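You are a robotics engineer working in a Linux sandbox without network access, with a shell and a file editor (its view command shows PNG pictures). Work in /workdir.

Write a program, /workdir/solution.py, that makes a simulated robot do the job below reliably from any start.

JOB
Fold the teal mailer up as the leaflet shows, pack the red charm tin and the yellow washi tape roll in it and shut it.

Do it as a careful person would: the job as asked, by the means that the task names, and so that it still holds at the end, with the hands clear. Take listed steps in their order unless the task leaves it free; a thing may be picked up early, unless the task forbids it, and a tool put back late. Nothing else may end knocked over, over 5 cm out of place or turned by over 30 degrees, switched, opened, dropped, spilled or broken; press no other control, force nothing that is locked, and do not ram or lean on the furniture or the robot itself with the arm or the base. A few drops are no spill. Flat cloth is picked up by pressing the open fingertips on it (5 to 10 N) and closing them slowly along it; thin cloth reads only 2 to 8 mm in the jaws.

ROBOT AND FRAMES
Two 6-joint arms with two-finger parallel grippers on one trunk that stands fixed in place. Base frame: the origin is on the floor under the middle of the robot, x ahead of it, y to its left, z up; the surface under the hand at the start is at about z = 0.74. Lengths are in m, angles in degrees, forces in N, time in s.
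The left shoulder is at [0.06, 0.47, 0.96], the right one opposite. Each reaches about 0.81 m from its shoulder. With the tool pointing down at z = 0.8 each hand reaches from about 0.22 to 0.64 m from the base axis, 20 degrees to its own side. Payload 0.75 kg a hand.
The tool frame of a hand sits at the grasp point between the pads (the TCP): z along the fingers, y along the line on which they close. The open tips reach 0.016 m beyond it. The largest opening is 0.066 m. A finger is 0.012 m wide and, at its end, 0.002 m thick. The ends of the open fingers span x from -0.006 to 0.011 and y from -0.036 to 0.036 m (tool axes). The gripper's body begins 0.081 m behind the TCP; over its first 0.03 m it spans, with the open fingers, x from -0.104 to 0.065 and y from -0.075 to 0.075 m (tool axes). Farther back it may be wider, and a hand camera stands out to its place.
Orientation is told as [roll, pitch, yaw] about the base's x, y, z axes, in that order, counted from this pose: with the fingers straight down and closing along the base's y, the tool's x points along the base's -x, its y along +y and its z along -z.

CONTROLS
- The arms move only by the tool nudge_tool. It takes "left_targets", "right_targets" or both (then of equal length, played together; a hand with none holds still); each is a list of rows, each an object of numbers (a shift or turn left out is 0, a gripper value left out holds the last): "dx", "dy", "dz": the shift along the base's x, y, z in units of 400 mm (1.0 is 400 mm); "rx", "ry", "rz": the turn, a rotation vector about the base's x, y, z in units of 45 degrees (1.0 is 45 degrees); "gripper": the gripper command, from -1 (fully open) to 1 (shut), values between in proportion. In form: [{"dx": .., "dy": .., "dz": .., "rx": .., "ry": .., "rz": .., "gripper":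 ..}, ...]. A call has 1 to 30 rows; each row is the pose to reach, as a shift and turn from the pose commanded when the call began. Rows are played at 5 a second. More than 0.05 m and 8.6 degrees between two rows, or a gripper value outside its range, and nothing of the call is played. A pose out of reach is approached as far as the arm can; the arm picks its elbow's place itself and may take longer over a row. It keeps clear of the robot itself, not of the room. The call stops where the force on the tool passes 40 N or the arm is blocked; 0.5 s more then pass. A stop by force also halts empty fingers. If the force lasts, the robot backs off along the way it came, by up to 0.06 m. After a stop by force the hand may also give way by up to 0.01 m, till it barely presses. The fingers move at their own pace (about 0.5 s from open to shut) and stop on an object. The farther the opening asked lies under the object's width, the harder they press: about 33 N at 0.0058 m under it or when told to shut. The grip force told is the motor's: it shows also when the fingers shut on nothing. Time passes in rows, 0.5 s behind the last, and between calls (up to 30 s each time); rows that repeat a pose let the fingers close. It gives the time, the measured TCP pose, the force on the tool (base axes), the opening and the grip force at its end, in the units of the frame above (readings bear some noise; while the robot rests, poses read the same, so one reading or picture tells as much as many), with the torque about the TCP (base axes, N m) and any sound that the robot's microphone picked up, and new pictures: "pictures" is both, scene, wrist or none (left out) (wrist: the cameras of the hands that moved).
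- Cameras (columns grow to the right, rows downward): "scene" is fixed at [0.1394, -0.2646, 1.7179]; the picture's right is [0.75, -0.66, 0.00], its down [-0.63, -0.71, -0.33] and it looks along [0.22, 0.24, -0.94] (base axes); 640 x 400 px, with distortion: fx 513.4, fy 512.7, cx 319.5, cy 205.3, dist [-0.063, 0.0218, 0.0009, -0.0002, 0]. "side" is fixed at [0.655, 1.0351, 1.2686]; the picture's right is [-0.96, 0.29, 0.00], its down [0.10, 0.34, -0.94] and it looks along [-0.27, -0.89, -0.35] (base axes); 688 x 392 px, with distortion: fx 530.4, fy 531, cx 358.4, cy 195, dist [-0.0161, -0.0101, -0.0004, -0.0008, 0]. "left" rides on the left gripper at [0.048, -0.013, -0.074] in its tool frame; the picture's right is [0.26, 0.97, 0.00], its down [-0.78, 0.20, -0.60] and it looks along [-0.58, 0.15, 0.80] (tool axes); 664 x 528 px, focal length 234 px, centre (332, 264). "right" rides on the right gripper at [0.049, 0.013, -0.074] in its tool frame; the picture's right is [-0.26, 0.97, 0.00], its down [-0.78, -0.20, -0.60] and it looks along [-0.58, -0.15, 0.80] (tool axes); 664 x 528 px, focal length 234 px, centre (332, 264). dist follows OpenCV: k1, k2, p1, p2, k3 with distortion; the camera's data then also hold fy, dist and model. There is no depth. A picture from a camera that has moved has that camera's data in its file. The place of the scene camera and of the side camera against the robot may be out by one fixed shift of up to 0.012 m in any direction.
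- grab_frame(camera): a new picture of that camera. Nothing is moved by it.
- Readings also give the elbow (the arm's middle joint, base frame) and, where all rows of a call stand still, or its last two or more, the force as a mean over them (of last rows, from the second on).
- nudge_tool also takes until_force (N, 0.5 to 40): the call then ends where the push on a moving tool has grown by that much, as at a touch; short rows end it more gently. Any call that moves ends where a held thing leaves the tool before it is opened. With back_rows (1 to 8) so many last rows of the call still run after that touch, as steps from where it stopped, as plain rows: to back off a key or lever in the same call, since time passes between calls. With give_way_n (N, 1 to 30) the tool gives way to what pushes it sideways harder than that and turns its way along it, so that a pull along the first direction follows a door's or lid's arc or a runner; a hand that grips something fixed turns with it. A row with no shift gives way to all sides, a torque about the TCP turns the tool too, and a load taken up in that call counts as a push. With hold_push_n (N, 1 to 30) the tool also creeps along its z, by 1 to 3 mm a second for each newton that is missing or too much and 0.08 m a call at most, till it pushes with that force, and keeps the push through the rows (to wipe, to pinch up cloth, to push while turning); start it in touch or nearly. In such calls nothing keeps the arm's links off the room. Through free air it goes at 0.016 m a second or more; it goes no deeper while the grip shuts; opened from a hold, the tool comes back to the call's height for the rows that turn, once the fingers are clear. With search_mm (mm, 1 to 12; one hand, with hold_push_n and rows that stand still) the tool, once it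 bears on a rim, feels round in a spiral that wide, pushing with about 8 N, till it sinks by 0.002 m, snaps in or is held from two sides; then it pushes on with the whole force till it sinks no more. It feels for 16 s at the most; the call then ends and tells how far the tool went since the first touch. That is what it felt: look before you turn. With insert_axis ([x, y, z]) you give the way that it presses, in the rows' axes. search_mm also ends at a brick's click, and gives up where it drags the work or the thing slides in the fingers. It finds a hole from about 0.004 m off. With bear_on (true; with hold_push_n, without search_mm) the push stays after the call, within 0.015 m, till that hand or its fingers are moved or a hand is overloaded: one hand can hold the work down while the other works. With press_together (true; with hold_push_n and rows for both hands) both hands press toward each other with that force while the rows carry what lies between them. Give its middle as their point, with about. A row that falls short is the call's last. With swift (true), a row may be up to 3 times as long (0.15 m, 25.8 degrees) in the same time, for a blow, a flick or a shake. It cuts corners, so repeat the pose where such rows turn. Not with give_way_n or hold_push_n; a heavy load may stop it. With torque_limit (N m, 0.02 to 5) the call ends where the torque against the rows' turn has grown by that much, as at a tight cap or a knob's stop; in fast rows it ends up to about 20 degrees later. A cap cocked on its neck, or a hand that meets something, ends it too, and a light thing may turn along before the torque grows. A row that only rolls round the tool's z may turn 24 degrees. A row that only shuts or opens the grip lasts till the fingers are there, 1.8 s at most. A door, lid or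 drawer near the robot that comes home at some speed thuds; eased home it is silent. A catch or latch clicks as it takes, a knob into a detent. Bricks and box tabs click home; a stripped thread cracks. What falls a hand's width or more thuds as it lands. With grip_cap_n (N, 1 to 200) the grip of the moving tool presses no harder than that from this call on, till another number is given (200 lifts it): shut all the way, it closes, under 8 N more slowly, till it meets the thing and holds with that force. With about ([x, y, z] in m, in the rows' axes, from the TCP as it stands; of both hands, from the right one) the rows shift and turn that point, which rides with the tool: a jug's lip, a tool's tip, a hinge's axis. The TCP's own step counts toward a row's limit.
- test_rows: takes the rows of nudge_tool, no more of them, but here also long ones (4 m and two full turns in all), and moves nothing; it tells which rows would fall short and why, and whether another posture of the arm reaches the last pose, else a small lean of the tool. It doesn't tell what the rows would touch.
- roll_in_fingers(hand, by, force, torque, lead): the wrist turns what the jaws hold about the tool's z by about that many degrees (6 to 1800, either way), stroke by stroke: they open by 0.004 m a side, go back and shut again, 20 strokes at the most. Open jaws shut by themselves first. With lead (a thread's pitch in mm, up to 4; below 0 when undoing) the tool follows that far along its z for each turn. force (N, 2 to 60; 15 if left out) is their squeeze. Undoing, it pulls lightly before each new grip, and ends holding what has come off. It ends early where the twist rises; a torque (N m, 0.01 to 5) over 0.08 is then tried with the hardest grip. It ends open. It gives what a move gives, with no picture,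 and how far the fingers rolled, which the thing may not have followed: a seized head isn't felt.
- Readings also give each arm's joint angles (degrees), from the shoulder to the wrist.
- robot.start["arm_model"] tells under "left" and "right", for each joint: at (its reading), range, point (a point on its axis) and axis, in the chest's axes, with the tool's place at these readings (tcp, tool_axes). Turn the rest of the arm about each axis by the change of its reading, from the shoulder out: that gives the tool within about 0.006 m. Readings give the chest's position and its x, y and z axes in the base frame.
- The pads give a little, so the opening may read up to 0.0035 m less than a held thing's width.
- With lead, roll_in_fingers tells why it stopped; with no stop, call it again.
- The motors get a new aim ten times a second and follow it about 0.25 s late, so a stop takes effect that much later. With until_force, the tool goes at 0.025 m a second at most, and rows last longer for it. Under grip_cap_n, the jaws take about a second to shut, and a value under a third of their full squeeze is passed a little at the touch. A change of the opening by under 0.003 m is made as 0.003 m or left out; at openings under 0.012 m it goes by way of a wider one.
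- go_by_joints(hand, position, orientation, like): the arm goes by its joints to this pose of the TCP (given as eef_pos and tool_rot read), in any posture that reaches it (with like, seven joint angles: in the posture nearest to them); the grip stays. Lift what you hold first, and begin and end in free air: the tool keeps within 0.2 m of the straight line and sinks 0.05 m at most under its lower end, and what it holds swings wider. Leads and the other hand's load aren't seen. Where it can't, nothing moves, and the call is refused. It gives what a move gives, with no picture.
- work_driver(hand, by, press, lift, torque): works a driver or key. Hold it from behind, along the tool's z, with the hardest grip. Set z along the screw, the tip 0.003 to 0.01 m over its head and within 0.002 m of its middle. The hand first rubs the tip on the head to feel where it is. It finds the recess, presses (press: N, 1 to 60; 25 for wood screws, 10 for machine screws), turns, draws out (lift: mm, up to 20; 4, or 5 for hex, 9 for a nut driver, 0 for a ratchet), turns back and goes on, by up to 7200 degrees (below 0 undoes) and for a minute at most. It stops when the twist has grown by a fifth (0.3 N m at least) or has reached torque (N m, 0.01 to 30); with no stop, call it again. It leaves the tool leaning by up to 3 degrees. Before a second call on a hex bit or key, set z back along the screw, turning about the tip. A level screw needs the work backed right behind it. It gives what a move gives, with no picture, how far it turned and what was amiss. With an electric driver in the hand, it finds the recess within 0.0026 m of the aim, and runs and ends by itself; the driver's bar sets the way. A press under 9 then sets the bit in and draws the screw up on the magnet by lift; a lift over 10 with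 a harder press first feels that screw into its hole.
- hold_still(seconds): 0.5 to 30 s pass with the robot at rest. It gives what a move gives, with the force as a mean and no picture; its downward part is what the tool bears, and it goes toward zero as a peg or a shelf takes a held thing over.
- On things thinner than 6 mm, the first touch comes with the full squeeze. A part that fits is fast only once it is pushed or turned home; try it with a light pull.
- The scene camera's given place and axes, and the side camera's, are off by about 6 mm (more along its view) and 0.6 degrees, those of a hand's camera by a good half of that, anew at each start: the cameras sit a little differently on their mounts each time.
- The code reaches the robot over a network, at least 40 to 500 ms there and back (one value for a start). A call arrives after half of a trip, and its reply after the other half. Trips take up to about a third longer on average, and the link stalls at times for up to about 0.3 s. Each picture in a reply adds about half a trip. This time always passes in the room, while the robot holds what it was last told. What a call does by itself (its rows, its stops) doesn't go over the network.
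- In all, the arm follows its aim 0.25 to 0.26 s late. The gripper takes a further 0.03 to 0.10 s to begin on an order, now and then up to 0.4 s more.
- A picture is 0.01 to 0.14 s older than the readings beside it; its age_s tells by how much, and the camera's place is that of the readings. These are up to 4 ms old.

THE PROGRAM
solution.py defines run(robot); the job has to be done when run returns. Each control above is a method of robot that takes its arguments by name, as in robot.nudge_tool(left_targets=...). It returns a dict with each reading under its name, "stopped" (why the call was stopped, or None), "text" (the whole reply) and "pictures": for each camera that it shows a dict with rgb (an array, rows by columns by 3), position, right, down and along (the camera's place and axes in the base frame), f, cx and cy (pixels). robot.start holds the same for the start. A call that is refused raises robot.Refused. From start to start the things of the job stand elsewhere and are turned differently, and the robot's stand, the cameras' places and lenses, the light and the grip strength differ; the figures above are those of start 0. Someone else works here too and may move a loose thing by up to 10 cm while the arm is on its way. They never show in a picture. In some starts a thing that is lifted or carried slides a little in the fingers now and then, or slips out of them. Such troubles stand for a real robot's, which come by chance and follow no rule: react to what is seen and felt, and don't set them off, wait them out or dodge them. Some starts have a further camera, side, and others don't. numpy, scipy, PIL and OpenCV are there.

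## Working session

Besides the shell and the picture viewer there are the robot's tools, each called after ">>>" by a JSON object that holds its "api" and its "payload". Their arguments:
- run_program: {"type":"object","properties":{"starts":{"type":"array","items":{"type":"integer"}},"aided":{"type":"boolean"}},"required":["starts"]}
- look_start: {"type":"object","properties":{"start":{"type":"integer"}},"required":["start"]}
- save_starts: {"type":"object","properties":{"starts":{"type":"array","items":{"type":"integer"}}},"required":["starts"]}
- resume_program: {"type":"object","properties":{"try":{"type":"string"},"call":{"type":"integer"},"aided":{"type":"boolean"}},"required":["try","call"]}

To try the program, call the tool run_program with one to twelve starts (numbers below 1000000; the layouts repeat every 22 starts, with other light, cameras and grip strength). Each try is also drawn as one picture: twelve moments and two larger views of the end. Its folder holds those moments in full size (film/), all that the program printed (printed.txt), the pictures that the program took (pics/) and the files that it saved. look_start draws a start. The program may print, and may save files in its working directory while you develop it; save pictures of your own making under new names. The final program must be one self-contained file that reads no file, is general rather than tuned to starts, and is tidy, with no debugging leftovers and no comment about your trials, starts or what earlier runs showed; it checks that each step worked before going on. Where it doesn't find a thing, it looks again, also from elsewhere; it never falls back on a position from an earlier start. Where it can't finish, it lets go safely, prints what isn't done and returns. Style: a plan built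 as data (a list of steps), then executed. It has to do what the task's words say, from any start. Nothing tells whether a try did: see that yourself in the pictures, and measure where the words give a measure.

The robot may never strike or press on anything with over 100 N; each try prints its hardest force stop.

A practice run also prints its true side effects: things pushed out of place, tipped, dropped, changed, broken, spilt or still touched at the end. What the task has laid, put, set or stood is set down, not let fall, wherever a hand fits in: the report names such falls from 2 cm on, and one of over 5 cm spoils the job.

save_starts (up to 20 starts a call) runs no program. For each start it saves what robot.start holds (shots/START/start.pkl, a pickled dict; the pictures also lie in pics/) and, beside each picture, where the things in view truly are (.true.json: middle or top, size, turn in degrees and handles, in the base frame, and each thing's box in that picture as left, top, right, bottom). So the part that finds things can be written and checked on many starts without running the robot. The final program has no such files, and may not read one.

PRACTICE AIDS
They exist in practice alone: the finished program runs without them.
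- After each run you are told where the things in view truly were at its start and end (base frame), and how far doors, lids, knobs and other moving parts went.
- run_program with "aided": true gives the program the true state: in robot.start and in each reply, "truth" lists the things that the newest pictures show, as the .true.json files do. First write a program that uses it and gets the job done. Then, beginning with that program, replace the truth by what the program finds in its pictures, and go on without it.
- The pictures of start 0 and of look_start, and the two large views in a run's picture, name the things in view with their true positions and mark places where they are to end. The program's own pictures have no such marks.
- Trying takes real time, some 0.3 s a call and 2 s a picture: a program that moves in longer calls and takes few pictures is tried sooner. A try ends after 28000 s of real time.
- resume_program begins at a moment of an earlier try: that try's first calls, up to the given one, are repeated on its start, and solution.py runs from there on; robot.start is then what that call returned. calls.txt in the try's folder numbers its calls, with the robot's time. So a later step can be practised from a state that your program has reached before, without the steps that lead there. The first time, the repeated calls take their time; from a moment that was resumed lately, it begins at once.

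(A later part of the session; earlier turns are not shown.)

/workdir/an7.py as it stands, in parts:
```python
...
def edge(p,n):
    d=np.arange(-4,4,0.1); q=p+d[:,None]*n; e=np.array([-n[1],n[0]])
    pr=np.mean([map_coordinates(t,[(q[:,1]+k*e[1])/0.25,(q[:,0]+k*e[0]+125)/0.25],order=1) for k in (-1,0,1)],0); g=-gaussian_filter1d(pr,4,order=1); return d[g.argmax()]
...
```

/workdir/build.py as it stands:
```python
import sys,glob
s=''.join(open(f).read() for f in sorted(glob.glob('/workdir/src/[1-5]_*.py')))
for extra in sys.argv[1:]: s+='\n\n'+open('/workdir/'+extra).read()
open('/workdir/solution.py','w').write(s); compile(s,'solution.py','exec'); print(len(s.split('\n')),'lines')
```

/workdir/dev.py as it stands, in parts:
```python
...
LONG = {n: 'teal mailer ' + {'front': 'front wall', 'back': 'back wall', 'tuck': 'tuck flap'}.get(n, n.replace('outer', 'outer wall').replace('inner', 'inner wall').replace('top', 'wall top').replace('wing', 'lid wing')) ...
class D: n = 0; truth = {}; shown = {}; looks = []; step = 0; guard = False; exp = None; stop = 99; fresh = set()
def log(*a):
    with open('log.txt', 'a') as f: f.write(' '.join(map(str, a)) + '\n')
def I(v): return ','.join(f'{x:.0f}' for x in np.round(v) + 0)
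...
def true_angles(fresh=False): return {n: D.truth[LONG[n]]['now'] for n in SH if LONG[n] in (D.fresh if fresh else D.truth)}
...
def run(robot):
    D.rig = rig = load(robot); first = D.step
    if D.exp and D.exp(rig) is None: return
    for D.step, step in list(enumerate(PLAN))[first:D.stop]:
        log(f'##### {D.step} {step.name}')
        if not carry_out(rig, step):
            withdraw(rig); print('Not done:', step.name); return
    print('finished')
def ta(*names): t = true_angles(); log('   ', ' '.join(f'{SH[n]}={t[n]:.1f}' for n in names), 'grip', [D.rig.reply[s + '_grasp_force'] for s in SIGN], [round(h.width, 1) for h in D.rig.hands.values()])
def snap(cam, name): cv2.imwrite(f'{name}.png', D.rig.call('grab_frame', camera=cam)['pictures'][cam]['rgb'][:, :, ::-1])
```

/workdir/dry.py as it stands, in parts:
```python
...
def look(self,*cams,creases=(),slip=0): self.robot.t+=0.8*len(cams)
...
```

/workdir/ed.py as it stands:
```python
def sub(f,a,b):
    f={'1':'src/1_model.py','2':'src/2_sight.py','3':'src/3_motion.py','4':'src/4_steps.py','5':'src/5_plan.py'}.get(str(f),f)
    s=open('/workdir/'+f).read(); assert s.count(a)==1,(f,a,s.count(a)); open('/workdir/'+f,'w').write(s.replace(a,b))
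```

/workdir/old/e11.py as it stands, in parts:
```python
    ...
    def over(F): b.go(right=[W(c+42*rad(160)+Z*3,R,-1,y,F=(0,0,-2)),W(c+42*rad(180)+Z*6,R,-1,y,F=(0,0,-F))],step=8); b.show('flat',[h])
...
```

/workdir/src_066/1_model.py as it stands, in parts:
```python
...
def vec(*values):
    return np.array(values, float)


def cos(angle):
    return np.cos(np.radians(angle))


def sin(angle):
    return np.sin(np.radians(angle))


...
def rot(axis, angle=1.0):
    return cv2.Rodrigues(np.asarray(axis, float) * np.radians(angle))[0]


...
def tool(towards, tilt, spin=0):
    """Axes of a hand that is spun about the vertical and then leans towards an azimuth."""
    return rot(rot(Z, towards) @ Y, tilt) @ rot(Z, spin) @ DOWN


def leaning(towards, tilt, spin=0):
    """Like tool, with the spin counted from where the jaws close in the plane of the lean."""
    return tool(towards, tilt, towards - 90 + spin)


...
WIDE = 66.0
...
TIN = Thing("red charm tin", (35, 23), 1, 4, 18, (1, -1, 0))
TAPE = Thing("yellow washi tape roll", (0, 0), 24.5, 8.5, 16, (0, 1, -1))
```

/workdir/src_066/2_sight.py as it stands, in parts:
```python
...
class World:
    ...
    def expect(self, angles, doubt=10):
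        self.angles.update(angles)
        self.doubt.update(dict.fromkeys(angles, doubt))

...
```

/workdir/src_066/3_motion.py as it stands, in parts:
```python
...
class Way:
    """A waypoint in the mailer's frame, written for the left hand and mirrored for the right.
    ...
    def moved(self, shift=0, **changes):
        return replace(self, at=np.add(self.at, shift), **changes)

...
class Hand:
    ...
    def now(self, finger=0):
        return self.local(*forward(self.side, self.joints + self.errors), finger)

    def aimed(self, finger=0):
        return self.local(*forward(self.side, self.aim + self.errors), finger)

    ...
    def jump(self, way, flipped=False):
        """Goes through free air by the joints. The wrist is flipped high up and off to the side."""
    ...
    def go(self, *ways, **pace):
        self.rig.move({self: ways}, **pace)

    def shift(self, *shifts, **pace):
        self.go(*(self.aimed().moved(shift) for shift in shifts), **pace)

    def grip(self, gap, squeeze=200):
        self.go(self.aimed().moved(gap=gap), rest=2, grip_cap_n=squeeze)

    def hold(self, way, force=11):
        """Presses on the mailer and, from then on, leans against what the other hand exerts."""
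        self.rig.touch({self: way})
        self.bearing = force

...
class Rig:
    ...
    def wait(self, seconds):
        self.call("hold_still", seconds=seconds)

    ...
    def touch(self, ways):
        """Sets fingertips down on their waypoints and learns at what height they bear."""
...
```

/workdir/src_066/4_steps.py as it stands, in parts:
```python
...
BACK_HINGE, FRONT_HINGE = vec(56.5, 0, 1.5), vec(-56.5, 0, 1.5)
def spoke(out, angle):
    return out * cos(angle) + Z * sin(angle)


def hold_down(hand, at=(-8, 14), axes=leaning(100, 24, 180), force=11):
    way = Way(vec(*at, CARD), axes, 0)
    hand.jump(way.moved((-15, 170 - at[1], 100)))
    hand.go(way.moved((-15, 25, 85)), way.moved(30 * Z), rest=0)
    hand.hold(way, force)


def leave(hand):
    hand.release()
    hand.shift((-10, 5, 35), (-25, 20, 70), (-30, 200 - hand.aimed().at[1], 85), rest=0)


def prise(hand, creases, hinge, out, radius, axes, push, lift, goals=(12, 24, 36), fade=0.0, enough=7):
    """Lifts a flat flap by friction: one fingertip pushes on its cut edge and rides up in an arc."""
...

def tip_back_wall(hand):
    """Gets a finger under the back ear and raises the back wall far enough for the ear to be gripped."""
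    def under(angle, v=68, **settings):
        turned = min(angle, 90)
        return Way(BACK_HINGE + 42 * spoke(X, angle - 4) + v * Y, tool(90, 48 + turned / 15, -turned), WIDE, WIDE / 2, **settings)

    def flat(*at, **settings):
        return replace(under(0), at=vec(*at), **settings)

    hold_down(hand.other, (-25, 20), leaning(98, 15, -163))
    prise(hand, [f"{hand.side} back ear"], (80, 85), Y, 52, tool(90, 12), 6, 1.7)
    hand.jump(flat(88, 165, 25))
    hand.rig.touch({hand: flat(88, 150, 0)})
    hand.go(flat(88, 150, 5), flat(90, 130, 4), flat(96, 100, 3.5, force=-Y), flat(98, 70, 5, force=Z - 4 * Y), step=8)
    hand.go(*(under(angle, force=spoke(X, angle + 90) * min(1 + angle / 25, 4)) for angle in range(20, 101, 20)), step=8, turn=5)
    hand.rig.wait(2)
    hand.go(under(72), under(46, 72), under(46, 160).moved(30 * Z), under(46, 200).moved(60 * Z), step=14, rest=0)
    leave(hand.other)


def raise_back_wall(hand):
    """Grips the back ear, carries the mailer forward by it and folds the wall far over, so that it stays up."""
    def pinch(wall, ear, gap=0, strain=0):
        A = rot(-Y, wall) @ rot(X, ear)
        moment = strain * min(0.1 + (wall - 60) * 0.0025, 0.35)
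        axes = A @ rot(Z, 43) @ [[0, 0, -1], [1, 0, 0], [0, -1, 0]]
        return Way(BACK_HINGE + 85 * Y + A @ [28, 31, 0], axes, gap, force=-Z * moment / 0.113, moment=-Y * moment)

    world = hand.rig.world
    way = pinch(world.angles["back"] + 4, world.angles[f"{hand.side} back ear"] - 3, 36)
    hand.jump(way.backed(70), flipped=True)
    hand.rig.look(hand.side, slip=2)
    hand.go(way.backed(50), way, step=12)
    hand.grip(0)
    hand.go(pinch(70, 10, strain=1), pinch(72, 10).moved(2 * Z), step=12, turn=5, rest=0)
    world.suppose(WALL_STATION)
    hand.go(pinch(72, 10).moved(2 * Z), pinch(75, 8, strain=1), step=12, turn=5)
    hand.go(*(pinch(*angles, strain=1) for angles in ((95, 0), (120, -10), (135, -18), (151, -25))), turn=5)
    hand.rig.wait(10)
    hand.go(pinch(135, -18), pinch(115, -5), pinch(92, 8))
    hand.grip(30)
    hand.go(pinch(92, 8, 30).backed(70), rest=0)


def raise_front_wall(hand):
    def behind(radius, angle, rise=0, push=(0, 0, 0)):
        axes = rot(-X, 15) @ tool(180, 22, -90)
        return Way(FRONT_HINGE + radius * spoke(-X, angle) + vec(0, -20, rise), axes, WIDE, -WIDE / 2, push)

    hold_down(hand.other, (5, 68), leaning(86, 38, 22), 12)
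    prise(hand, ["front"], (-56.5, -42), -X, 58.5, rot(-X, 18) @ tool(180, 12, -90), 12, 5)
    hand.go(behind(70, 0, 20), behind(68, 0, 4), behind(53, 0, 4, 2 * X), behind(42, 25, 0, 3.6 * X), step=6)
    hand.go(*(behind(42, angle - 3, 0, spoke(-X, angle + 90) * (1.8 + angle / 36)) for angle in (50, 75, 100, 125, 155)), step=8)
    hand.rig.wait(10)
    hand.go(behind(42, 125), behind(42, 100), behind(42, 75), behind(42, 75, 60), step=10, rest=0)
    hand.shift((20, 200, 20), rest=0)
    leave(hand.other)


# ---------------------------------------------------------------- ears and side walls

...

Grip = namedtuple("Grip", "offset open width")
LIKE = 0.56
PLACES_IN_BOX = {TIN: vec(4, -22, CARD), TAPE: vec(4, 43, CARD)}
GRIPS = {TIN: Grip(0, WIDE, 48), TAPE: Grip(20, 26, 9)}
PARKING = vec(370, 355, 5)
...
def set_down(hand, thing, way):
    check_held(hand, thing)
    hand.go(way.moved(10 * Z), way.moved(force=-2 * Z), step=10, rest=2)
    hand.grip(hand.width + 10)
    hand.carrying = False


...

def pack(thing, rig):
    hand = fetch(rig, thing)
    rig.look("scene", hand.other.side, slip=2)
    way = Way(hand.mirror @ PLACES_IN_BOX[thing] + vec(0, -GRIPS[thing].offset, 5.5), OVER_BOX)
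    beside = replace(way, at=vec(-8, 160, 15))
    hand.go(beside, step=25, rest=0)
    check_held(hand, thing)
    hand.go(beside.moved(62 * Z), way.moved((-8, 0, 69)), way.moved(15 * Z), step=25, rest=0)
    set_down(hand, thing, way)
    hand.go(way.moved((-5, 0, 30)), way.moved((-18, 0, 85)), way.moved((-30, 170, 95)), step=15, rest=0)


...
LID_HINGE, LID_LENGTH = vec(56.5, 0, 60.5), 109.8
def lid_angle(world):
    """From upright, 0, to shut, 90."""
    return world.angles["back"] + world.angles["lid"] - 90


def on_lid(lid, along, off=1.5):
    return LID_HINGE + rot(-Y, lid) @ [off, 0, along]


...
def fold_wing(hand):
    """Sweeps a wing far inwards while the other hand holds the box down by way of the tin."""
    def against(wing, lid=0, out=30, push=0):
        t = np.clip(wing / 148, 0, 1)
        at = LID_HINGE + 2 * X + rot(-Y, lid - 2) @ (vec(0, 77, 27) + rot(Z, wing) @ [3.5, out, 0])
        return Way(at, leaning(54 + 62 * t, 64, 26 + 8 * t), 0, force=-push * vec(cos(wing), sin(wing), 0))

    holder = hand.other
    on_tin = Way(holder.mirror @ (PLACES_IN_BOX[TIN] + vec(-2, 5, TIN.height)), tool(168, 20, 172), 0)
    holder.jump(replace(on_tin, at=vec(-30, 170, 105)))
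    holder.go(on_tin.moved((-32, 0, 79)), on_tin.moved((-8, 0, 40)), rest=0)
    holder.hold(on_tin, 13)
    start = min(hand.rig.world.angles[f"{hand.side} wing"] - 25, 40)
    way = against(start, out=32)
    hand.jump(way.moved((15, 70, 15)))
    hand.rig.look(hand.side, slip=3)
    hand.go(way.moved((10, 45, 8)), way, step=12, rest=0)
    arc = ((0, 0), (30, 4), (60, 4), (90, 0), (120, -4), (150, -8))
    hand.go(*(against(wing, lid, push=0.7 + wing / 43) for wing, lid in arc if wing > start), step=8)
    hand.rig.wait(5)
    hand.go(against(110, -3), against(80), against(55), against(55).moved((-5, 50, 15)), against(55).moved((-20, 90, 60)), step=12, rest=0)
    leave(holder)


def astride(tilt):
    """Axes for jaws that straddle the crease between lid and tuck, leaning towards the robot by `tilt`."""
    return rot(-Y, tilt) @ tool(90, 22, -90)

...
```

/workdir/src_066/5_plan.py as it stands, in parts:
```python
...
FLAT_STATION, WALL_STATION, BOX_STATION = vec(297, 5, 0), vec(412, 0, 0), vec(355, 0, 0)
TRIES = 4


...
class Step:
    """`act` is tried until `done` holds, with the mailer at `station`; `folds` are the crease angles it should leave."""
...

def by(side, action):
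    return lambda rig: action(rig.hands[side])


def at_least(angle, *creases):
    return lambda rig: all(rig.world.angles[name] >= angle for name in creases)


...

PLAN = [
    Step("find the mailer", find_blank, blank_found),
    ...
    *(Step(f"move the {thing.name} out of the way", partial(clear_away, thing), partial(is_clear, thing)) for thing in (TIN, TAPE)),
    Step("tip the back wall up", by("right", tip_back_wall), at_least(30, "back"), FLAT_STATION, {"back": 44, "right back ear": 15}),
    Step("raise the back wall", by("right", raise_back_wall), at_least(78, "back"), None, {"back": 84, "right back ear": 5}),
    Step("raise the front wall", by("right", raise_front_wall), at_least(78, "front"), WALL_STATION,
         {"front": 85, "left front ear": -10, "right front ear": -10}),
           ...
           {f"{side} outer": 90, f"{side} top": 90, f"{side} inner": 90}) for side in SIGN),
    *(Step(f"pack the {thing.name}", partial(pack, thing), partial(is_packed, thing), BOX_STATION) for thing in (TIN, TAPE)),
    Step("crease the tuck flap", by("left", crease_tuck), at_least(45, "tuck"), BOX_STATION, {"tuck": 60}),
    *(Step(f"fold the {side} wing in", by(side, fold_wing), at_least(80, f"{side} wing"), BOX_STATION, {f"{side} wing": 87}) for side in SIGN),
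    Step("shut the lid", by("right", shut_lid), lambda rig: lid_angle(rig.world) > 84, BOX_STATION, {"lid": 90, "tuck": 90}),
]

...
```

```bash
cd /workdir; python3 - <<'E'
from ed import sub
s=open('src/4_steps.py').read()
a=s.index('def tip_back_wall'); b=s.index('def raise_back_wall')
s=s[:a]+'''def tip_wall(hand, wall):
    """Gets a finger under an ear and on under its wall, and tips that up so far that it stays off the table."""
    def under(angle, v=68, push=0):
        turned = min(angle, 90 if u > 0 else 40)
        at = (BACK_HINGE + 42 * spoke(X, angle - 4) + v * Y) * [u, 1, 1]
        return Way(at, tool(90, 48 + turned / 15, -u * turned), WIDE, WIDE / 2, push * spoke(u * X, angle + 90))

    def flat(along, v, z, **settings):
        return replace(under(0), at=vec(u * along, v, z), **settings)

    u, far = (1, 100) if wall == "back" else (-1, 64)
    if u > 0:
        hold_down(hand.other, (-25, 20), leaning(98, 15, -163))
    else:
        hold_down(hand.other)
    prise(hand, [f"{hand.side} {wall} ear"], (80 * u, 85), Y, 52, tool(90, 12), 6, 1.7)
    hand.jump(flat(88, 165, 25))
    hand.rig.touch({hand: flat(88, 150, 0)})
    hand.go(flat(88, 150, 5), flat(90, 130, 4), flat(96, 100, 3.5, force=-Y), flat(98, 70, 5, force=Z - 4 * Y), step=8)
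    hand.go(*(under(angle, push=min(1 + angle / 25, 4)) for angle in np.linspace(20, far, 5)), step=8, turn=5)
    hand.rig.wait(2)
    rest = 0.55 * far - 9
    hand.go(under(0.72 * far), under(rest, 72), under(rest, 160).moved(30 * Z), under(rest, 200).moved(60 * Z), step=14, rest=0)
    leave(hand.other)


'''+s[b:]
open('src/4_steps.py','w').write(s)
sub(4,'''def raise_front_wall(hand):
''','''def raise_front_wall(hand):
    """Gets a finger behind the tipped wall and folds it far over, so that it stays up."""
''')
sub(4,'''    prise(hand, ["front"], (-56.5, -42), -X, 58.5, rot(-X, 18) @ tool(180, 12, -90), 12, 5)
    hand.go(behind(70, 0, 20), behind(68, 0, 4), behind(53, 0, 4, 2 * X), behind(42, 25, 0, 3.6 * X), step=6)
''','''    hand.jump(behind(72, 0, 55))
    hand.rig.look(hand.side, slip=3)
    hand.go(behind(70, 0, 20), behind(68, 0, 8), behind(53, 0, 8), behind(42, 25, 0, 1.5 * X), step=8)
''')
sub(5,'''by("right", tip_back_wall)''','''by("right", tip_wall, "back")''')
sub(5,'''def by(side, action):
    return lambda rig: action(rig.hands[side])''','''def by(side, action, *details):
    return lambda rig: action(rig.hands[side], *details)''')
sub(5,'''    Step("raise the front wall",''','''    Step("tip the front wall up", by("right", tip_wall, "front"), at_least(18, "front"), WALL_STATION, {"front": 30, "right front ear": 15}),
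    Step("raise the front wall",''')
# tape slide
sub(4,'namedtuple("Grip", "offset open width")','namedtuple("Grip", "offset open width slide")')
sub(4,'{TIN: Grip(0, WIDE, 48), TAPE: Grip(20, 26, 9)}','{TIN: Grip(0, WIDE, 48, 0), TAPE: Grip(20, 26, 9, 10)}')
sub(4,'''def pack(thing, rig):
''','''def pack(thing, rig):
    """Lowers the thing where the fingers have room and slides it out of the wings' way."""
''')
sub(4,'''    hand.go(beside.moved(62 * Z), way.moved((-8, 0, 69)), way.moved(15 * Z), step=25, rest=0)
    set_down(hand, thing, way)
''','''    hand.go(beside.moved(62 * Z), way.moved((-8, 0, 69)), way.moved(15 * Z), way.moved(7 * Z), step=25, rest=0)
    way = way.moved(-GRIPS[thing].slide * hand.mirror @ Y)
    set_down(hand, thing, way)
''')
sub(4,'hand.go(way.moved(10 * Z), way.moved(force=-2 * Z), step=10, rest=2)','hand.go(way.moved(7 * Z), way.moved(force=-2 * Z), step=7, rest=2)')
# wing look
sub(4,'''    leave(holder)
''','''    leave(holder)
    hand.rig.world.expect({crease: 60}, 12)
    hand.jump(Way(vec(-70, 105, 125), tool(90, 10), WIDE))
    hand.grip(WIDE)
    hand.rig.look(hand.side, "scene", creases=[crease])
''')
sub(4,'''    """Sweeps a wing far inwards while the other hand holds the box down by way of the tin."""''','''    """Sweeps a wing far inwards while the other hand holds the box down by way of the tin, and looks along its edge."""''')
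sub(4,'    holder = hand.other\n    on_tin','    holder, crease = hand.other, f"{hand.side} wing"\n    on_tin')
sub(4,'angles[f"{hand.side} wing"] - 25','angles[crease] - 25')
sub(5,'BOX_STATION, {f"{side} wing": 87}) for','BOX_STATION) for')
sub(5,'''    Step("shut the lid", by("right", shut_lid), lambda rig: lid_angle(rig.world) > 84, BOX_STATION, {"lid": 90, "tuck": 90}),
''','''    Step("tuck the lid in", by("right", shut_lid), lambda rig: lid_angle(rig.world) > 72, None, SHUT),
    Step("press the lid home", by("left", press_lid), is_shut, None, SHUT),
''')
sub(5,'''TRIES = 4
''','''SHUT = {"lid": 90, "tuck": 90, "left wing": 92, "right wing": 92}
TRIES = 4
''')
sub(5,'''PLAN = [''','''def is_shut(rig):
    return lid_angle(rig.world) > 85 and at_least(50, "left wing", "right wing")(rig)


PLAN = [''')
open('src/4_steps.py','a').write('''

def press_lid(hand):
    way = Way(on_lid(lid_angle(hand.rig.world), 85), tool(90, 15, -90), 0)
    hand.jump(way.moved((0, 100, 60)))
    hand.go(way.moved(30 * Z), way.moved(5 * Z), rest=0)
    hand.go(replace(way, at=on_lid(91, 85), force=-9 * Z), step=4)
    hand.rig.wait(8)
    hand.shift(25 * Z, (0, 170, 80), rest=0)
''')
E
cat > x1.py <<'E'
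def wing_exp(rig):
    hand = rig.hands['right']
    def against(wing, lid=0, out=30, push=0):
        t = np.clip(wing / 148, 0, 1)
        at = LID_HINGE + 2 * X + rot(-Y, lid - 2) @ (vec(0, 77, 27) + rot(Z, wing) @ [3.5, out, 0])
        return Way(at, leaning(54 + 62 * t, 64, 26 + 8 * t), 0, force=-push * vec(cos(wing), sin(wing), 0))
    holder = hand.other
    on_tin = Way(holder.mirror @ (PLACES_IN_BOX[TIN] + vec(-2, 5, TIN.height)), tool(168, 20, 172), 0)
    holder.jump(replace(on_tin, at=vec(-30, 170, 105)))
    holder.go(on_tin.moved((-32, 0, 79)), on_tin.moved((-8, 0, 40)), rest=0)
    holder.hold(on_tin, 13)
    way = against(-25, out=32)
    hand.jump(way.moved((15, 70, 15)))
    hand.rig.look(hand.side, slip=3)
    hand.go(way.moved((10, 45, 8)), way, step=12, rest=0)
    for wing in range(0, 151, 10):
        lid = np.interp(wing, [0, 30, 60, 90, 120, 150], [0, 4, 4, 0, -4, -8])
        hand.go(against(wing, lid, push=0.7 + wing / 43), step=8, rest=0)
        log('  goal', wing, 'tip', I(hand.now().at), 'aim', I(hand.aimed().at)); ta('right wing', 'lid', 'back')
        if wing in (40, 60, 80): snap('right', f'wing{wing}')
def exp(rig):
    start = int(os.getcwd().split('_start')[-1])
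    if start == 2: return wing_exp(rig)
    if start == 9: D.stop = 8; return 1
    return 1
D.exp = exp
E
sed -i 's/D.rig = rig = load(robot); first = D.step/D.rig = rig = load(robot); first = D.step + (D.step > 6 and D.shift)/; s/stop = 99; fresh/stop = 99; shift = 0; fresh/' dev.py
echo 'D.guard=False; D.stop=99; D.shift=1' > cfg.py
python3 build.py dev.py cfg.py x1.py; echo -e "066_start9/state140.pkl\n066_start2/state480.pkl\n066_start16/state442.pkl" >> resume.txt; python3 dry.py 9 6 8 2>&1 | tail -25 | cut -c1-200
```

```text
1615 lines
6 tip the front wall up 86
     bring/drag J l panel 8 fing left wing
     bring/drag J r panel 8 fing right wing
     bring/drag l panel -1 rail left wing
     bring/drag r panel -1 rail right wing
7 raise the front wall 47
     raise_front_wall/hold_down l panel 5 motor left wing
144.29216553873414
```

>>> {"api": "resume_program", "payload": {"try": "066_start9", "call": 140, "aided": true}}

```text
start 9: the program ran to its end; ended at 396 s after 71 calls; force stops 0; side effects: none; picture: runs/067_start9/film.png
truly, at the start (base frame, m): teal mailer middle [0.344, -0.039, 0.741], turned -98.0 degrees; red charm tin middle [0.428, -0.336, 0.749], turned -58.0 degrees; teal mailer inside top [0.348, -0.04, 0.743], turned -98.0 degrees; yellow washi tape roll middle [0.489, 0.257, 0.748], turned -97.0 degrees; teal mailer right inner wall middle [0.317, -0.221, 0.741], turned to 0.0 degrees (shut 90.0, open 0.0); teal mailer right wall top middle [0.322, -0.189, 0.741], turned to 0.0 degrees (shut 90.0, open 0.0); teal mailer right outer wall middle [0.327, -0.156, 0.741], turned to -0.0 degrees (shut 90.0, open 0.0); teal mailer right back ear middle [0.412, -0.16, 0.741], turned to 0.0 degrees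 (shut 90.0, open 0.0); teal mailer left wall top middle [0.365, 0.11, 0.741], turned to 0.0 degrees (shut 90.0, open 0.0); teal mailer left inner wall middle [0.37, 0.142, 0.741], turned to 0.0 degrees (shut 90.0, open 0.0); teal mailer left outer wall middle [0.361, 0.077, 0.741], turned to -0.0 degrees (shut 90.0, open 0.0); teal mailer left front ear middle [0.276, 0.082, 0.741], turned to -0.0 degrees (shut 90.0, open 0.0); teal mailer right lid wing middle [0.499, -0.161, 0.741], turned to 0.0 degrees (shut 90.0, open 0.0); teal mailer right front ear middle [0.244, -0.136, 0.741], turned to -0.0 degrees (shut 90.0, open 0.0); teal mailer left back ear middle [0.443, 0.057, 0.741], turned to 0.0 degrees (shut 90.0, open 0.0); teal mailer back wall middle [0.429, -0.052, 0.741], turned to -0.0 degrees (shut 90.0, open 0.0)
truly, at the end (base frame, m): teal mailer middle [0.431, -0.004, 0.741], turned -92.0 degrees; red charm tin middle [0.428, -0.336, 0.749], turned -58.0 degrees; teal mailer inside top [0.435, -0.004, 0.743], turned -92.0 degrees; yellow washi tape roll middle [0.37, 0.356, 0.748], turned -93.0 degrees; teal mailer left inner wall middle [0.436, 0.179, 0.743], turned to 0.4 degrees (shut 90.0, open 0.0); teal mailer right inner wall middle [0.426, -0.187, 0.742], turned to 0.4 degrees (shut 90.0, open 0.0); teal mailer right lid wing middle [0.508, -0.104, 0.854], turned to 1.1 degrees (shut 90.0, open 0.0); teal mailer right wall top middle [0.427, -0.154, 0.742], turned to 0.9 degrees (shut 90.0, open 0.0); teal mailer left wall top middle [0.435, 0.147, 0.742], turned to 0.6 degrees (shut 90.0, open 0.0); teal mailer right front ear middle [0.364, -0.111, 0.77], turned to -14.6 degrees (shut 90.0, open 0.0); teal mailer left front ear middle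 [0.369, 0.107, 0.769], turned to -18.3 degrees (shut 90.0, open 0.0); teal mailer right outer wall middle [0.428, -0.122, 0.742], turned to 0.0 degrees (shut 90.0, open 0.0); teal mailer left lid wing middle [0.514, 0.093, 0.854], turned to 0.1 degrees (shut 90.0, open 0.0); teal mailer right back ear middle [0.49, -0.115, 0.769], turned to 1.0 degrees (shut 90.0, open 0.0); teal mailer left outer wall middle [0.434, 0.114, 0.742], turned to 0.6 degrees (shut 90.0, open 0.0); teal mailer left back ear middle [0.5, 0.104, 0.768], turned to -8.5 degrees (shut 90.0, open 0.0)
truly, parts that move: teal mailer right inner wall turns from 90 (shut) to 0 (open) degrees: 0 at the start, 0 to 0.7 on the way, 0.4 at the end; teal mailer right wall top turns from 90 (shut) to 0 (open) degrees: 0 at the start, -0.5 to 1.1 on the way, 0.9 at the end; teal mailer right outer wall turns from 90 (shut) to 0 (open) degrees: -0 at the start, -5.8 to 2.2 on the way, 0 at the end; teal mailer right back ear turns from 90 (shut) to 0 (open) degrees: 0 at the start, -23.8 to 42.6 on the way, 1 at the end; teal mailer left wall top turns from 90 (shut) to 0 (open) degrees: 0 at the start, -0.6 to 0.6 on the way, 0.6 at the end; teal mailer left inner wall turns from 90 (shut) to 0 (open) degrees: 0 at the start, 0 to 0.7 on the way, 0.4 at the end; teal mailer left outer wall turns from 90 (shut) to 0 (open) degrees: -0 at the start, -0.1 to 1.8 on the way, 0.6 at the end; teal mailer left front ear turns from 90 (shut) to 0 (open) degrees: -0 at the start, -37.9 to 0.6 on the way, -18.3 at the end
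finished
```

>>> {"api": "resume_program", "payload": {"try": "066_start2", "call": 480, "aided": true}}

```text
start 2: the program ran to its end; ended at 996 s after 29 calls; force stops 0; side effects: swap box right dust is still touched; charm tin is still touched; picture: runs/068_start2/film.png
truly, at the start (base frame, m): teal mailer middle [0.383, -0.106, 0.741], turned -102.0 degrees; red charm tin middle [0.483, -0.411, 0.749], turned -72.0 degrees; teal mailer inside top [0.387, -0.107, 0.743], turned -102.0 degrees; yellow washi tape roll middle [0.436, 0.234, 0.748], turned -87.0 degrees; teal mailer left front ear middle [0.323, 0.019, 0.741], turned to -0.0 degrees (shut 90.0, open 0.0); teal mailer front wall middle [0.3, -0.088, 0.741], turned to 0.0 degrees (shut 90.0, open 0.0); teal mailer right inner wall middle [0.346, -0.285, 0.741], turned to 0.0 degrees (shut 90.0, open 0.0); teal mailer left outer wall middle [0.408, 0.009, 0.741], turned to -0.0 degrees (shut 90.0, open 0.0); teal mailer left wall top middle [0.415, 0.042, 0.741], turned to 0.0 degrees (shut 90.0, open 0.0); teal mailer right wall top middle [0.352, -0.254, 0.741], turned to 0.0 degrees (shut 90.0, open 0.0); teal mailer left inner wall middle [0.421, 0.073, 0.741], turned to 0.0 degrees (shut 90.0, open 0.0); teal mailer right back ear middle [0.444, -0.231, 0.741], turned to 0.0 degrees (shut 90.0, open 0.0); teal mailer right outer wall middle [0.359, -0.222, 0.741], turned to -0.0 degrees (shut 90.0, open 0.0); teal mailer right lid wing middle [0.531, -0.238, 0.741], turned to 0.0 degrees (shut 90.0, open 0.0); teal mailer left back ear middle [0.489, -0.016, 0.741], turned to 0.0 degrees (shut 90.0, open 0.0); teal mailer right front ear middle [0.278, -0.196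, 0.741], turned to -0.0 degrees (shut 90.0, open 0.0)
truly, at the end (base frame, m): teal mailer middle [0.361, 0.002, 0.741], turned -90.0 degrees; red charm tin middle [0.366, -0.023, 0.752], turned 0.0 degrees; teal mailer inside top [0.365, 0.002, 0.743], turned -90.0 degrees; yellow washi tape roll middle [0.364, 0.044, 0.751], turned -76.0 degrees; teal mailer right lid wing middle [0.418, -0.055, 0.857], turned to 159.1 degrees (shut 90.0, open 0.0); teal mailer front wall middle [0.304, 0.001, 0.771], turned to 89.5 degrees (shut 90.0, open 0.0); teal mailer back wall middle [0.418, 0.002, 0.771], turned to 87.9 degrees (shut 90.0, open 0.0); teal mailer right wall top middle [0.361, -0.084, 0.8], turned to 93.7 degrees (shut 90.0, open 0.0); teal mailer right inner wall middle [0.361, -0.08, 0.771], turned to 85.6 degrees (shut 90.0, open 0.0); teal mailer lid middle [0.425, 0.002, 0.855], turned to -4.2 degrees (shut 90.0, open 0.0); teal mailer right outer wall middle [0.361, -0.087, 0.771], turned to 89.5 degrees (shut 90.0, open 0.0); teal mailer right back ear middle [0.394, -0.083, 0.771], turned to 89.5 degrees (shut 90.0, open 0.0); teal mailer right front ear middle [0.329, -0.084, 0.77], turned to 89.5 degrees (shut 90.0, open 0.0); teal mailer left inner wall middle [0.36, 0.083, 0.772], turned to 89.4 degrees (shut 90.0, open 0.0); teal mailer left wall top middle [0.36, 0.087, 0.801], turned to 89.9 degrees (shut 90.0, open 0.0); teal mailer left outer wall middle [0.36, 0.09, 0.771], turned to 89.5 degrees (shut 90.0, open 0.0)
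truly, parts that move: teal mailer left front ear turns from 90 (shut) to 0 (open) degrees: -0 at the start, -31.7 to 159.5 on the way, 89.5 at the end; teal mailer front wall turns from 90 (shut) to 0 (open) degrees: 0 at the start, 0 to 147.8 on the way, 89.5 at the end; teal mailer right inner wall turns from 90 (shut) to 0 (open) degrees: 0 at the start, 0 to 98.9 on the way, 85.6 at the end; teal mailer left outer wall turns from 90 (shut) to 0 (open) degrees: -0 at the start, -0.1 to 91.1 on the way, 89.5 at the end; teal mailer left wall top turns from 90 (shut) to 0 (open) degrees: 0 at the start, -0.5 to 96.7 on the way, 89.9 at the end; teal mailer right wall top turns from 90 (shut) to 0 (open) degrees: 0 at the start, -0.5 to 99.5 on the way, 93.7 at the end; teal mailer left inner wall turns from 90 (shut) to 0 (open) degrees: 0 at the start, 0 to 112.6 on the way, 89.4 at the end; teal mailer right back ear turns from 90 (shut) to 0 (open) degrees: 0 at the start, -24.4 to 149.7 on the way, 89.5 at the end
```

```bash
cd /workdir; cat runs/067_start9/log.txt | sed -e 's/carry_out\///; s/ w0 / /g; s/  */ /g' | cut -c1-135 | head -62; grep -A1 goal runs/068_start2/log.txt | grep -v "^--" | paste - - | cut -c1-100
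```

```text
##### 6 tip the front wall up
144 251s hold_down/jump left | 5,3,1 | B=78 eLB=-9 
145 254s tip_wall/hold_down l:e(-1,2,0) 10N | 5,3,1 | 
146 255s hold/touch l:e(0,1,1) 9N | 5,3,1 | 
147 256s hold/touch l:e(1,-1,4) 22N | 5,2,1 | 
148 259s prise/jump right | 6,2,1 | 
149 LOOK r 411,-2,1 err [-5.5, -3.4, -0.2] ag [0.8] 0.7s eLB=-2(-9) eRF=-1(1)
150 261s tip_wall/prise l:e(0,0,0) 20N r:e(0,-1,1) w66 4N | 6,3,0 | 
151 262s prise/touch l:e(0,0,0) 21N r:e(0,0,1) w66 4N | 6,3,0 | 
152 263s prise/touch l:e(0,0,0) 20N r:e(-2,3,0) w66 14N | 6,3,0 | 
153 265s tip_wall/prise l:e(0,-2,0) 22N r:e(0,3,0) w66 16N | 6,1,0 | 
154 266s tip_wall/prise l:e(0,-2,0) 18N r:e(0,0,1) w66 8N | 6,1,0 | eRF=13 
155 268s tip_wall/prise l:e(0,-2,0) 17N r:e(0,0,1) w66 8N | 6,1,0 | eRF=25 
156 270s tip_wall/prise l:e(0,-2,0) 18N r:e(-2,-7,2) w66 6N | 6,1,0 | eRF=48 
157 272s tip_wall/prise l:e(0,-2,0) 20N r:e(0,1,0) w66 9N | 6,1,0 | eRF=21 
158 LOOK r 412,-4,1 err [-5.3, -3.0, -0.2] ag [0.81] 0.6s eLB=-2(-9) eRF=17(21)
159 275s tip_wall/jump right | 5,3,0 | 
160 276s tip_wall/touch l:e(0,-2,0) 20N r:e(0,0,1) w66 6N | 5,3,0 | 
161 278s tip_wall/touch l:e(0,-2,0) 18N r:e(-1,1,1) w65 24N | 5,3,0 | 
162 281s tip_wall l:e(3,0,0) 18N r:e(1,3,-3) w66 14N | 7,7,-5 | F=8 eRF=41 
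163 285s tip_wall l:e(3,1,0) 19N r:e(-3,6,-9) w66 14N | 7,7,-6 | F=59 eRF=33 
164 288s tip_wall | 7,7,-6 | F=65 eRF=29 
165 292s tip_wall l:e(3,1,0) 18N r:e(0,-1,-1) w66 8N | 7,7,-6 | F=32 eRF=22 
166 293s leave/release l:e(3,-1,3) 10N | 7,7,-6 | 
167 296s tip_wall/leave l:e(2,-1,0) 9N | 7,7,-6 | 
168 298s stand_off/jump left | 7,7,-6 | 
169 300s stand_off/grip l:e(0,0,-1) w66 7N | 7,7,-6 | 
170 302s stand_off/jump right | 7,7,-6 | 
173 LOOK slr 414,-2,-4 err [-4.5, -4.6, 0.5] ag [0.79, 0.85, 0.82] 2.9s F=33 eLB=-4(-9) eRF=20(22)
=== 173 surveyed
##### 7 raise the front wall
174 308s hold_down/jump left | 5,5,-1 | 
175 310s raise_front_wall/hold_down l:e(-2,-1,2) 10N | 5,5,-1 | 
176 311s hold/touch l:e(-2,-1,2) 7N | 5,5,-1 | 
177 312s hold/touch l:e(0,-3,5) 24N | 8,2,0 | 
178 314s raise_front_wall/jump right | 8,1,0 | 
179 LOOK r 418,-3,-4 err [-4.3, -1.9, -0.4] ag [0.64] 0.2s eLB=-4(-9)
180 318s raise_front_wall l:e(1,-1,0) 23N r:e(0,1,0) w66 7N | 5,2,0 | F=37 
181 322s raise_front_wall l:e(1,0,0) 17N r:e(-28,-15,-2) w66 24N | 5,2,0 tilt1 | F=109 oL=2 oR=-6 
182 333s raise_front_wall | 6,3,0 tilt1 | eRF=15 oR=-4 
183 336s raise_front_wall l:e(3,-1,0) 17N r:e(-2,-2,-1) w66 6N | 11,1,2 | F=63 
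184 339s raise_front_wall l:e(3,-1,0) 17N r:e(1,-1,2) w66 7N | 11,1,2 | 
185 340s leave/release l:e(0,0,1) 13N | 11,1,2 | 
186 343s raise_front_wall/leave l:e(1,0,2) 10N | 11,1,2 | oR=0 
187 345s stand_off/jump left | 11,1,2 | 
188 346s stand_off/grip l:e(0,0,0) w66 4N | 11,1,2 | 
189 348s stand_off/jump right | 11,1,2 | 
192 LOOK slr 424,-6,-2 err [-5.0, -4.0, 0.4] ag [0.84, 0.87, 0.83] 2.4s F=64 eLF=-0(-0) eLB=-5(-9) eRF=15(16)
=== 192 surveyed
193 354s hold_down/jump left | 5,4,0 | 
194 356s raise_front_wall/hold_down l:e(-1,1,0) 9N | 5,4,0 | 
195 357s hold/touch l:e(-1,0,1) 9N | 5,4,0 | 
196 358s hold/touch l:e(1,-2,4) 23N | 6,3,0 | 
197 361s raise_front_wall/jump right | 6,3,0 | 
198 LOOK r 426,-7,-1 err [-3.6, -3.8, 0.7] ag [0.84] 0.3s eLB=-5(-9)
199 364s raise_front_wall l:e(0,-1,0) 24N r:e(4,5,0) w66 6N | 4,3,-1 | 
200 368s raise_front_wall l:e(1,0,0) 19N r:e(-4,-2,3) w66 23N | 4,3,0 | F=145 eLF=-21 eRF=-22 
201 379s raise_front_wall | 5,3,-1 | F=149 eLF=-38 eRF=-38 
202 382s raise_front_wall l:e(1,0,0) 18N r:e(-1,-1,-1) w66 6N | 5,3,-1 | F=89 eLF=-18 eRF=-15 
203 385s raise_front_wall l:e(1,0,0) 18N r:e(0,2,1) w66 9N | 5,3,-1 | 
204 386s leave/release l:e(0,0,0) 11N | 5,3,-1 | 
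205 389s raise_front_wall/leave l:e(0,1,1) 9N | 5,3,-1 | 
  goal 0 tip 63,106,86 aim 63,107,87	    wR=1.9 Lid=-0.1 B=89.5 grip [24.7, 25.9] [0.0, 0.0]
  goal 10 tip 58,106,87 aim 57,107,88	    wR=6.6 Lid=2.0 B=90.6 grip [25.4, 25.2] [0.0, 0.0]
  goal 20 tip 54,107,88 aim 51,106,87	    wR=9.9 Lid=3.6 B=91.3 grip [24.7, 26.3] [0.0, 0.0]
  goal 30 tip 50,107,88 aim 46,105,87	    wR=14.6 Lid=5.5 B=91.3 grip [24.7, 26.5] [0.0, 0.0]
  goal 40 tip 48,106,89 aim 41,102,87	    wR=19.8 Lid=6.2 B=91.3 grip [24.6, 25.9] [0.0, 0.0]
  goal 50 tip 43,103,88 aim 37,99,87	    wR=30.7 Lid=6.2 B=91.3 grip [25.1, 26.2] [0.0, 0.0]
  goal 60 tip 38,98,88 aim 33,95,87	    wR=43.7 Lid=6.2 B=91.3 grip [24.9, 26.1] [0.0, 0.0]
  goal 70 tip 38,95,88 aim 31,91,87	    wR=50.7 Lid=6.2 B=91.3 grip [25.0, 24.9] [0.0, 0.0]
  goal 80 tip 38,90,89 aim 30,86,88	    wR=60.0 Lid=6.2 B=91.3 grip [24.3, 25.4] [0.0, 0.0]
  goal 90 tip 38,87,90 aim 29,81,89	    wR=72.2 Lid=5.3 B=91.3 grip [24.7, 25.3] [0.0, 0.0]
  goal 100 tip 29,74,91 aim 30,75,89	    wR=104.0 Lid=0.2 B=90.6 grip [24.6, 25.9] [0.0, 0.0]
  goal 110 tip 31,68,92 aim 31,70,90	    wR=114.6 Lid=-1.2 B=90.0 grip [24.6, 25.8] [0.0, 0.0]
  goal 120 tip 34,65,92 aim 34,65,90	    wR=122.5 Lid=-1.9 B=89.2 grip [25.0, 25.7] [0.0, 0.0]
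  goal 130 tip 36,59,94 aim 37,60,90	    wR=134.5 Lid=-3.0 B=88.6 grip [24.7, 25.7] [0.0, 0.0]
  goal 140 tip 42,55,95 aim 41,56,91	    wR=146.9 Lid=-3.6 B=88.2 grip [24.6, 25.8] [0.0, 0.0]
  goal 150 tip 47,53,95 aim 45,53,90	    wR=158.3 Lid=-4.1 B=87.9 grip [24.9, 26.2] [0.0, 0.0]
```

```bash
cd /workdir; cat > x1.py <<'E'
def lift(hand, axes, push, lift, v=-42, down=4):
    rig = hand.rig; out = -X; radius = 58.5
    finger = WIDE / 2 * np.sign(axes[:, 1] @ out)
    beside = Way(vec(-56.5, v, 0) + (radius + 9) * out, axes, WIDE, finger)
    hand.jump(beside.moved(35 * Z)); rig.look(hand.side)
    hand.go(beside.moved(20 * Z), rest=0); rig.touch({hand: beside})
    hand.go(beside.moved(-9 * out, force=-push * out - down * Z), step=4, rest=2, share=1.12)
    centre = (hand.now(finger).at - radius * out) * [1, 1, 0]
    hand.go(replace(beside, at=centre + radius * spoke(out, 9), force=0.5 * lift * spoke(out, 99) - push * spoke(out, 5)), step=4)
    arm = hand.now(finger).at - centre
    log(f'   RES r {np.hypot(arm[0], arm[2]):.1f} z {arm[2]:.1f} F {true_angles()["front"]:.1f}')
    hand.go(replace(beside, at=centre + radius * spoke(out, 9) + 12 * out), beside.moved(8 * out + 30 * Z), step=10)
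def exp(rig):
    hand = rig.hands['right']
    for yaw, side, push in ((0, 18, 12), (-8, 18, 12), (-8, 18, 8), (0, 8, 8), (-8, 10, 8), (-8, 10, 5), (-14, 18, 8), (6, 18, 12), (-8, 18, 5)):
        hold_down(hand.other, (5, 68), leaning(86, 38, 22), 12)
        log('VARIANT', yaw, side, push)
        try: lift(hand, rot(Z, yaw) @ rot(-X, side) @ tool(180, 12, -90), push, 4)
        except Failed as e: log('   RES', e)
        hand.shift((0, 120, 60), rest=0); leave(hand.other)
D.exp = exp
E
python3 build.py dev.py cfg.py x1.py; grep -n "=== " runs/064_start3/log.txt | sed -n '5,9p'; tail -4 resume.txt
```

```text
1610 lines
96:=== 95 surveyed
117:=== 116 surveyed
130:=== 129 surveyed
181:=== 180 surveyed
232:=== 231 surveyed
064_start3/state129.pkl
066_start9/state140.pkl
066_start2/state480.pkl
066_start16/state442.pkl
```

>>> {"api": "resume_program", "payload": {"try": "066_start9", "call": 140, "aided": true}}

```text
start 9: the program ran to its end; ended at 460 s after 138 calls; force stops 0; side effects: none; picture: runs/069_start9/film.png
truly, at the start (base frame, m): teal mailer middle [0.344, -0.039, 0.741], turned -98.0 degrees; red charm tin middle [0.428, -0.336, 0.749], turned -58.0 degrees; teal mailer inside top [0.348, -0.04, 0.743], turned -98.0 degrees; yellow washi tape roll middle [0.489, 0.257, 0.748], turned -97.0 degrees; teal mailer right inner wall middle [0.317, -0.221, 0.741], turned to 0.0 degrees (shut 90.0, open 0.0); teal mailer right wall top middle [0.322, -0.189, 0.741], turned to 0.0 degrees (shut 90.0, open 0.0); teal mailer right outer wall middle [0.327, -0.156, 0.741], turned to -0.0 degrees (shut 90.0, open 0.0); teal mailer right back ear middle [0.412, -0.16, 0.741], turned to 0.0 degrees (shut 90.0, open 0.0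); teal mailer left wall top middle [0.365, 0.11, 0.741], turned to 0.0 degrees (shut 90.0, open 0.0); teal mailer left inner wall middle [0.37, 0.142, 0.741], turned to 0.0 degrees (shut 90.0, open 0.0); teal mailer left outer wall middle [0.361, 0.077, 0.741], turned to -0.0 degrees (shut 90.0, open 0.0); teal mailer left front ear middle [0.276, 0.082, 0.741], turned to -0.0 degrees (shut 90.0, open 0.0); teal mailer right lid wing middle [0.499, -0.161, 0.741], turned to 0.0 degrees (shut 90.0, open 0.0); teal mailer right front ear middle [0.244, -0.136, 0.741], turned to -0.0 degrees (shut 90.0, open 0.0); teal mailer left back ear middle [0.443, 0.057, 0.741], turned to 0.0 degrees (shut 90.0, open 0.0); teal mailer back wall middle [0.429, -0.052, 0.741], turned to -0.0 degrees (shut 90.0, open 0.0)
truly, at the end (base frame, m): teal mailer middle [0.434, -0.027, 0.741], turned -90.0 degrees; red charm tin middle [0.428, -0.336, 0.749], turned -58.0 degrees; teal mailer inside top [0.438, -0.027, 0.743], turned -90.0 degrees; yellow washi tape roll middle [0.37, 0.356, 0.748], turned -93.0 degrees; teal mailer left inner wall middle [0.434, 0.156, 0.742], turned to 0.4 degrees (shut 90.0, open 0.0); teal mailer right front ear middle [0.349, -0.137, 0.742], turned to 0.8 degrees (shut 90.0, open 0.0); teal mailer left wall top middle [0.434, 0.123, 0.742], turned to -0.4 degrees (shut 90.0, open 0.0); teal mailer front wall middle [0.348, -0.028, 0.742], turned to 0.0 degrees (shut 90.0, open 0.0); teal mailer left outer wall middle [0.434, 0.091, 0.742], turned to 0.1 degrees (shut 90.0, open 0.0); teal mailer left lid wing middle [0.517, 0.071, 0.853], turned to 0.0 degrees (shut 90.0, open 0.0); teal mailer right outer wall middle [0.434, -0.145, 0.742],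 turned to 0.0 degrees (shut 90.0, open 0.0); teal mailer left back ear middle [0.5, 0.082, 0.768], turned to -8.5 degrees (shut 90.0, open 0.0); teal mailer left front ear middle [0.349, 0.082, 0.742], turned to 0.5 degrees (shut 90.0, open 0.0); teal mailer right wall top middle [0.434, -0.178, 0.742], turned to -0.2 degrees (shut 90.0, open 0.0); teal mailer right inner wall middle [0.434, -0.211, 0.742], turned to 0.3 degrees (shut 90.0, open 0.0); teal mailer right lid wing middle [0.517, -0.126, 0.853], turned to 1.1 degrees (shut 90.0, open 0.0)
truly, parts that move: teal mailer right inner wall turns from 90 (shut) to 0 (open) degrees: 0 at the start, 0 to 0.4 on the way, 0.3 at the end; teal mailer right wall top turns from 90 (shut) to 0 (open) degrees: 0 at the start, -0.4 to 0 on the way, -0.2 at the end; teal mailer right outer wall turns from 90 (shut) to 0 (open) degrees: -0 at the start, -0 to 0.2 on the way, 0 at the end; teal mailer right back ear turns from 90 (shut) to 0 (open) degrees: 0 at the start, 0 to 1.1 on the way, 0.9 at the end; teal mailer left wall top turns from 90 (shut) to 0 (open) degrees: 0 at the start, -0.5 to 0 on the way, -0.4 at the end; teal mailer left inner wall turns from 90 (shut) to 0 (open) degrees: 0 at the start, 0 to 0.5 on the way, 0.4 at the end; teal mailer left outer wall turns from 90 (shut) to 0 (open) degrees: -0 at the start, -0 to 0.1 on the way, 0.1 at the end; teal mailer left front ear turns from 90 (shut) to 0 (open) degrees: -0 at the start, -0 to 0.6 on the way, 0.5 at the end
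```

```bash
cd /workdir; grep -E "VARIANT|RES" runs/069_start9/log.txt | paste - - | cut -c1-140
```

```text
VARIANT 0 18 12	   RES r 21.3 z 18.2 F 0.4
VARIANT -8 18 12	   RES r 58.6 z 7.1 F 6.9
VARIANT -8 18 8	   RES r 58.7 z 7.4 F 6.9
VARIANT 0 8 8	   RES r 58.5 z 8.1 F 7.7
VARIANT -8 10 8	   RES r 58.6 z 9.9 F 9.3
VARIANT -8 10 5	   RES r 57.0 z 7.4 F 7.0
VARIANT -14 18 8	   RES r 58.5 z 8.7 F 8.1
VARIANT 6 18 12	   RES r 22.9 z 18.9 F 0.1
VARIANT -8 18 5	   RES r 56.6 z 9.5 F 8.3
```

```bash
cd /workdir
python3 - <<'E'
from ed import sub
s=open('src/4_steps.py').read(); o=open('src_066/4_steps.py').read()
def cut(t,a,b): return t[t.index(a):t.index(b)]
s=s.replace(cut(s,'def tip_wall','def raise_back_wall'),cut(o,'def tip_back_wall','def raise_back_wall'))
s=s.replace(cut(s,'def raise_front_wall','# ---------------------------------------------------------------- ears'),cut(o,'def raise_front_wall','# ---------------------------------------------------------------- ears'))
open('src/4_steps.py','w').write(s)
sub(4,'''def raise_front_wall(hand):
''','''def raise_front_wall(hand):
    """Prises the wall up, the fingertip's low corner leading, gets behind it and folds it far over."""
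''')
sub(4,'rot(-X, 18) @ tool(180, 12, -90), 12, 5)','rot(Z, -8) @ rot(-X, 13) @ tool(180, 12, -90), 9, 4)')
sub(5,'''by("right", tip_wall, "back")''','''by("right", tip_back_wall)''')
sub(5,'''def by(side, action, *details):
    return lambda rig: action(rig.hands[side], *details)''','''def by(side, action):
    return lambda rig: action(rig.hands[side])''')
sub(5,'''    Step("tip the front wall up", by("right", tip_wall, "front"), at_least(18, "front"), WALL_STATION, {"front": 30, "right front ear": 15}),
''','')
sub(4,'''    arc = ((0, 0), (30, 4), (60, 4), (90, 0), (120, -4), (150, -8))
    hand.go(*(against(wing, lid, push=0.7 + wing / 43) for wing, lid in arc if wing > start), step=8)
''','''    arc = ((0, 0, 0.7), (30, 5, 2.3), (60, 5, 3.8), (90, 0, 3.8), (120, -4, 3.5), (150, -8, 4.2))
    hand.go(*(against(wing, lid, push=push) for wing, lid, push in arc if wing > start), step=6)
''')
E
echo 'D.guard=False; D.stop=99' > cfg.py
python3 build.py dev.py cfg.py; python3 dry.py 9 6 7 2>&1 | tail | cut -c1-200;  python3 dry.py 9 12 19 2>&1 | tail -40 | cut -c1-200
```

```text
1579 lines
6 raise the front wall 90
     bring/drag J l panel 8 fing left wing
     bring/drag J r panel 8 fing right wing
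     bring/drag l panel -1 rail left wing
     bring/drag r panel -1 rail right wing
     raise_front_wall/hold_down l panel 5 motor left wing
102.00311036796303
12 pack the red charm tin 57
13 pack the yellow washi tape roll 30
14 crease the tuck flap 30
15 fold the left wing in 47
16 fold the right wing in 47
17 tuck the lid in 56
     shut_lid r reach -571 
18 press the lid home 22
299.93727577559343
```

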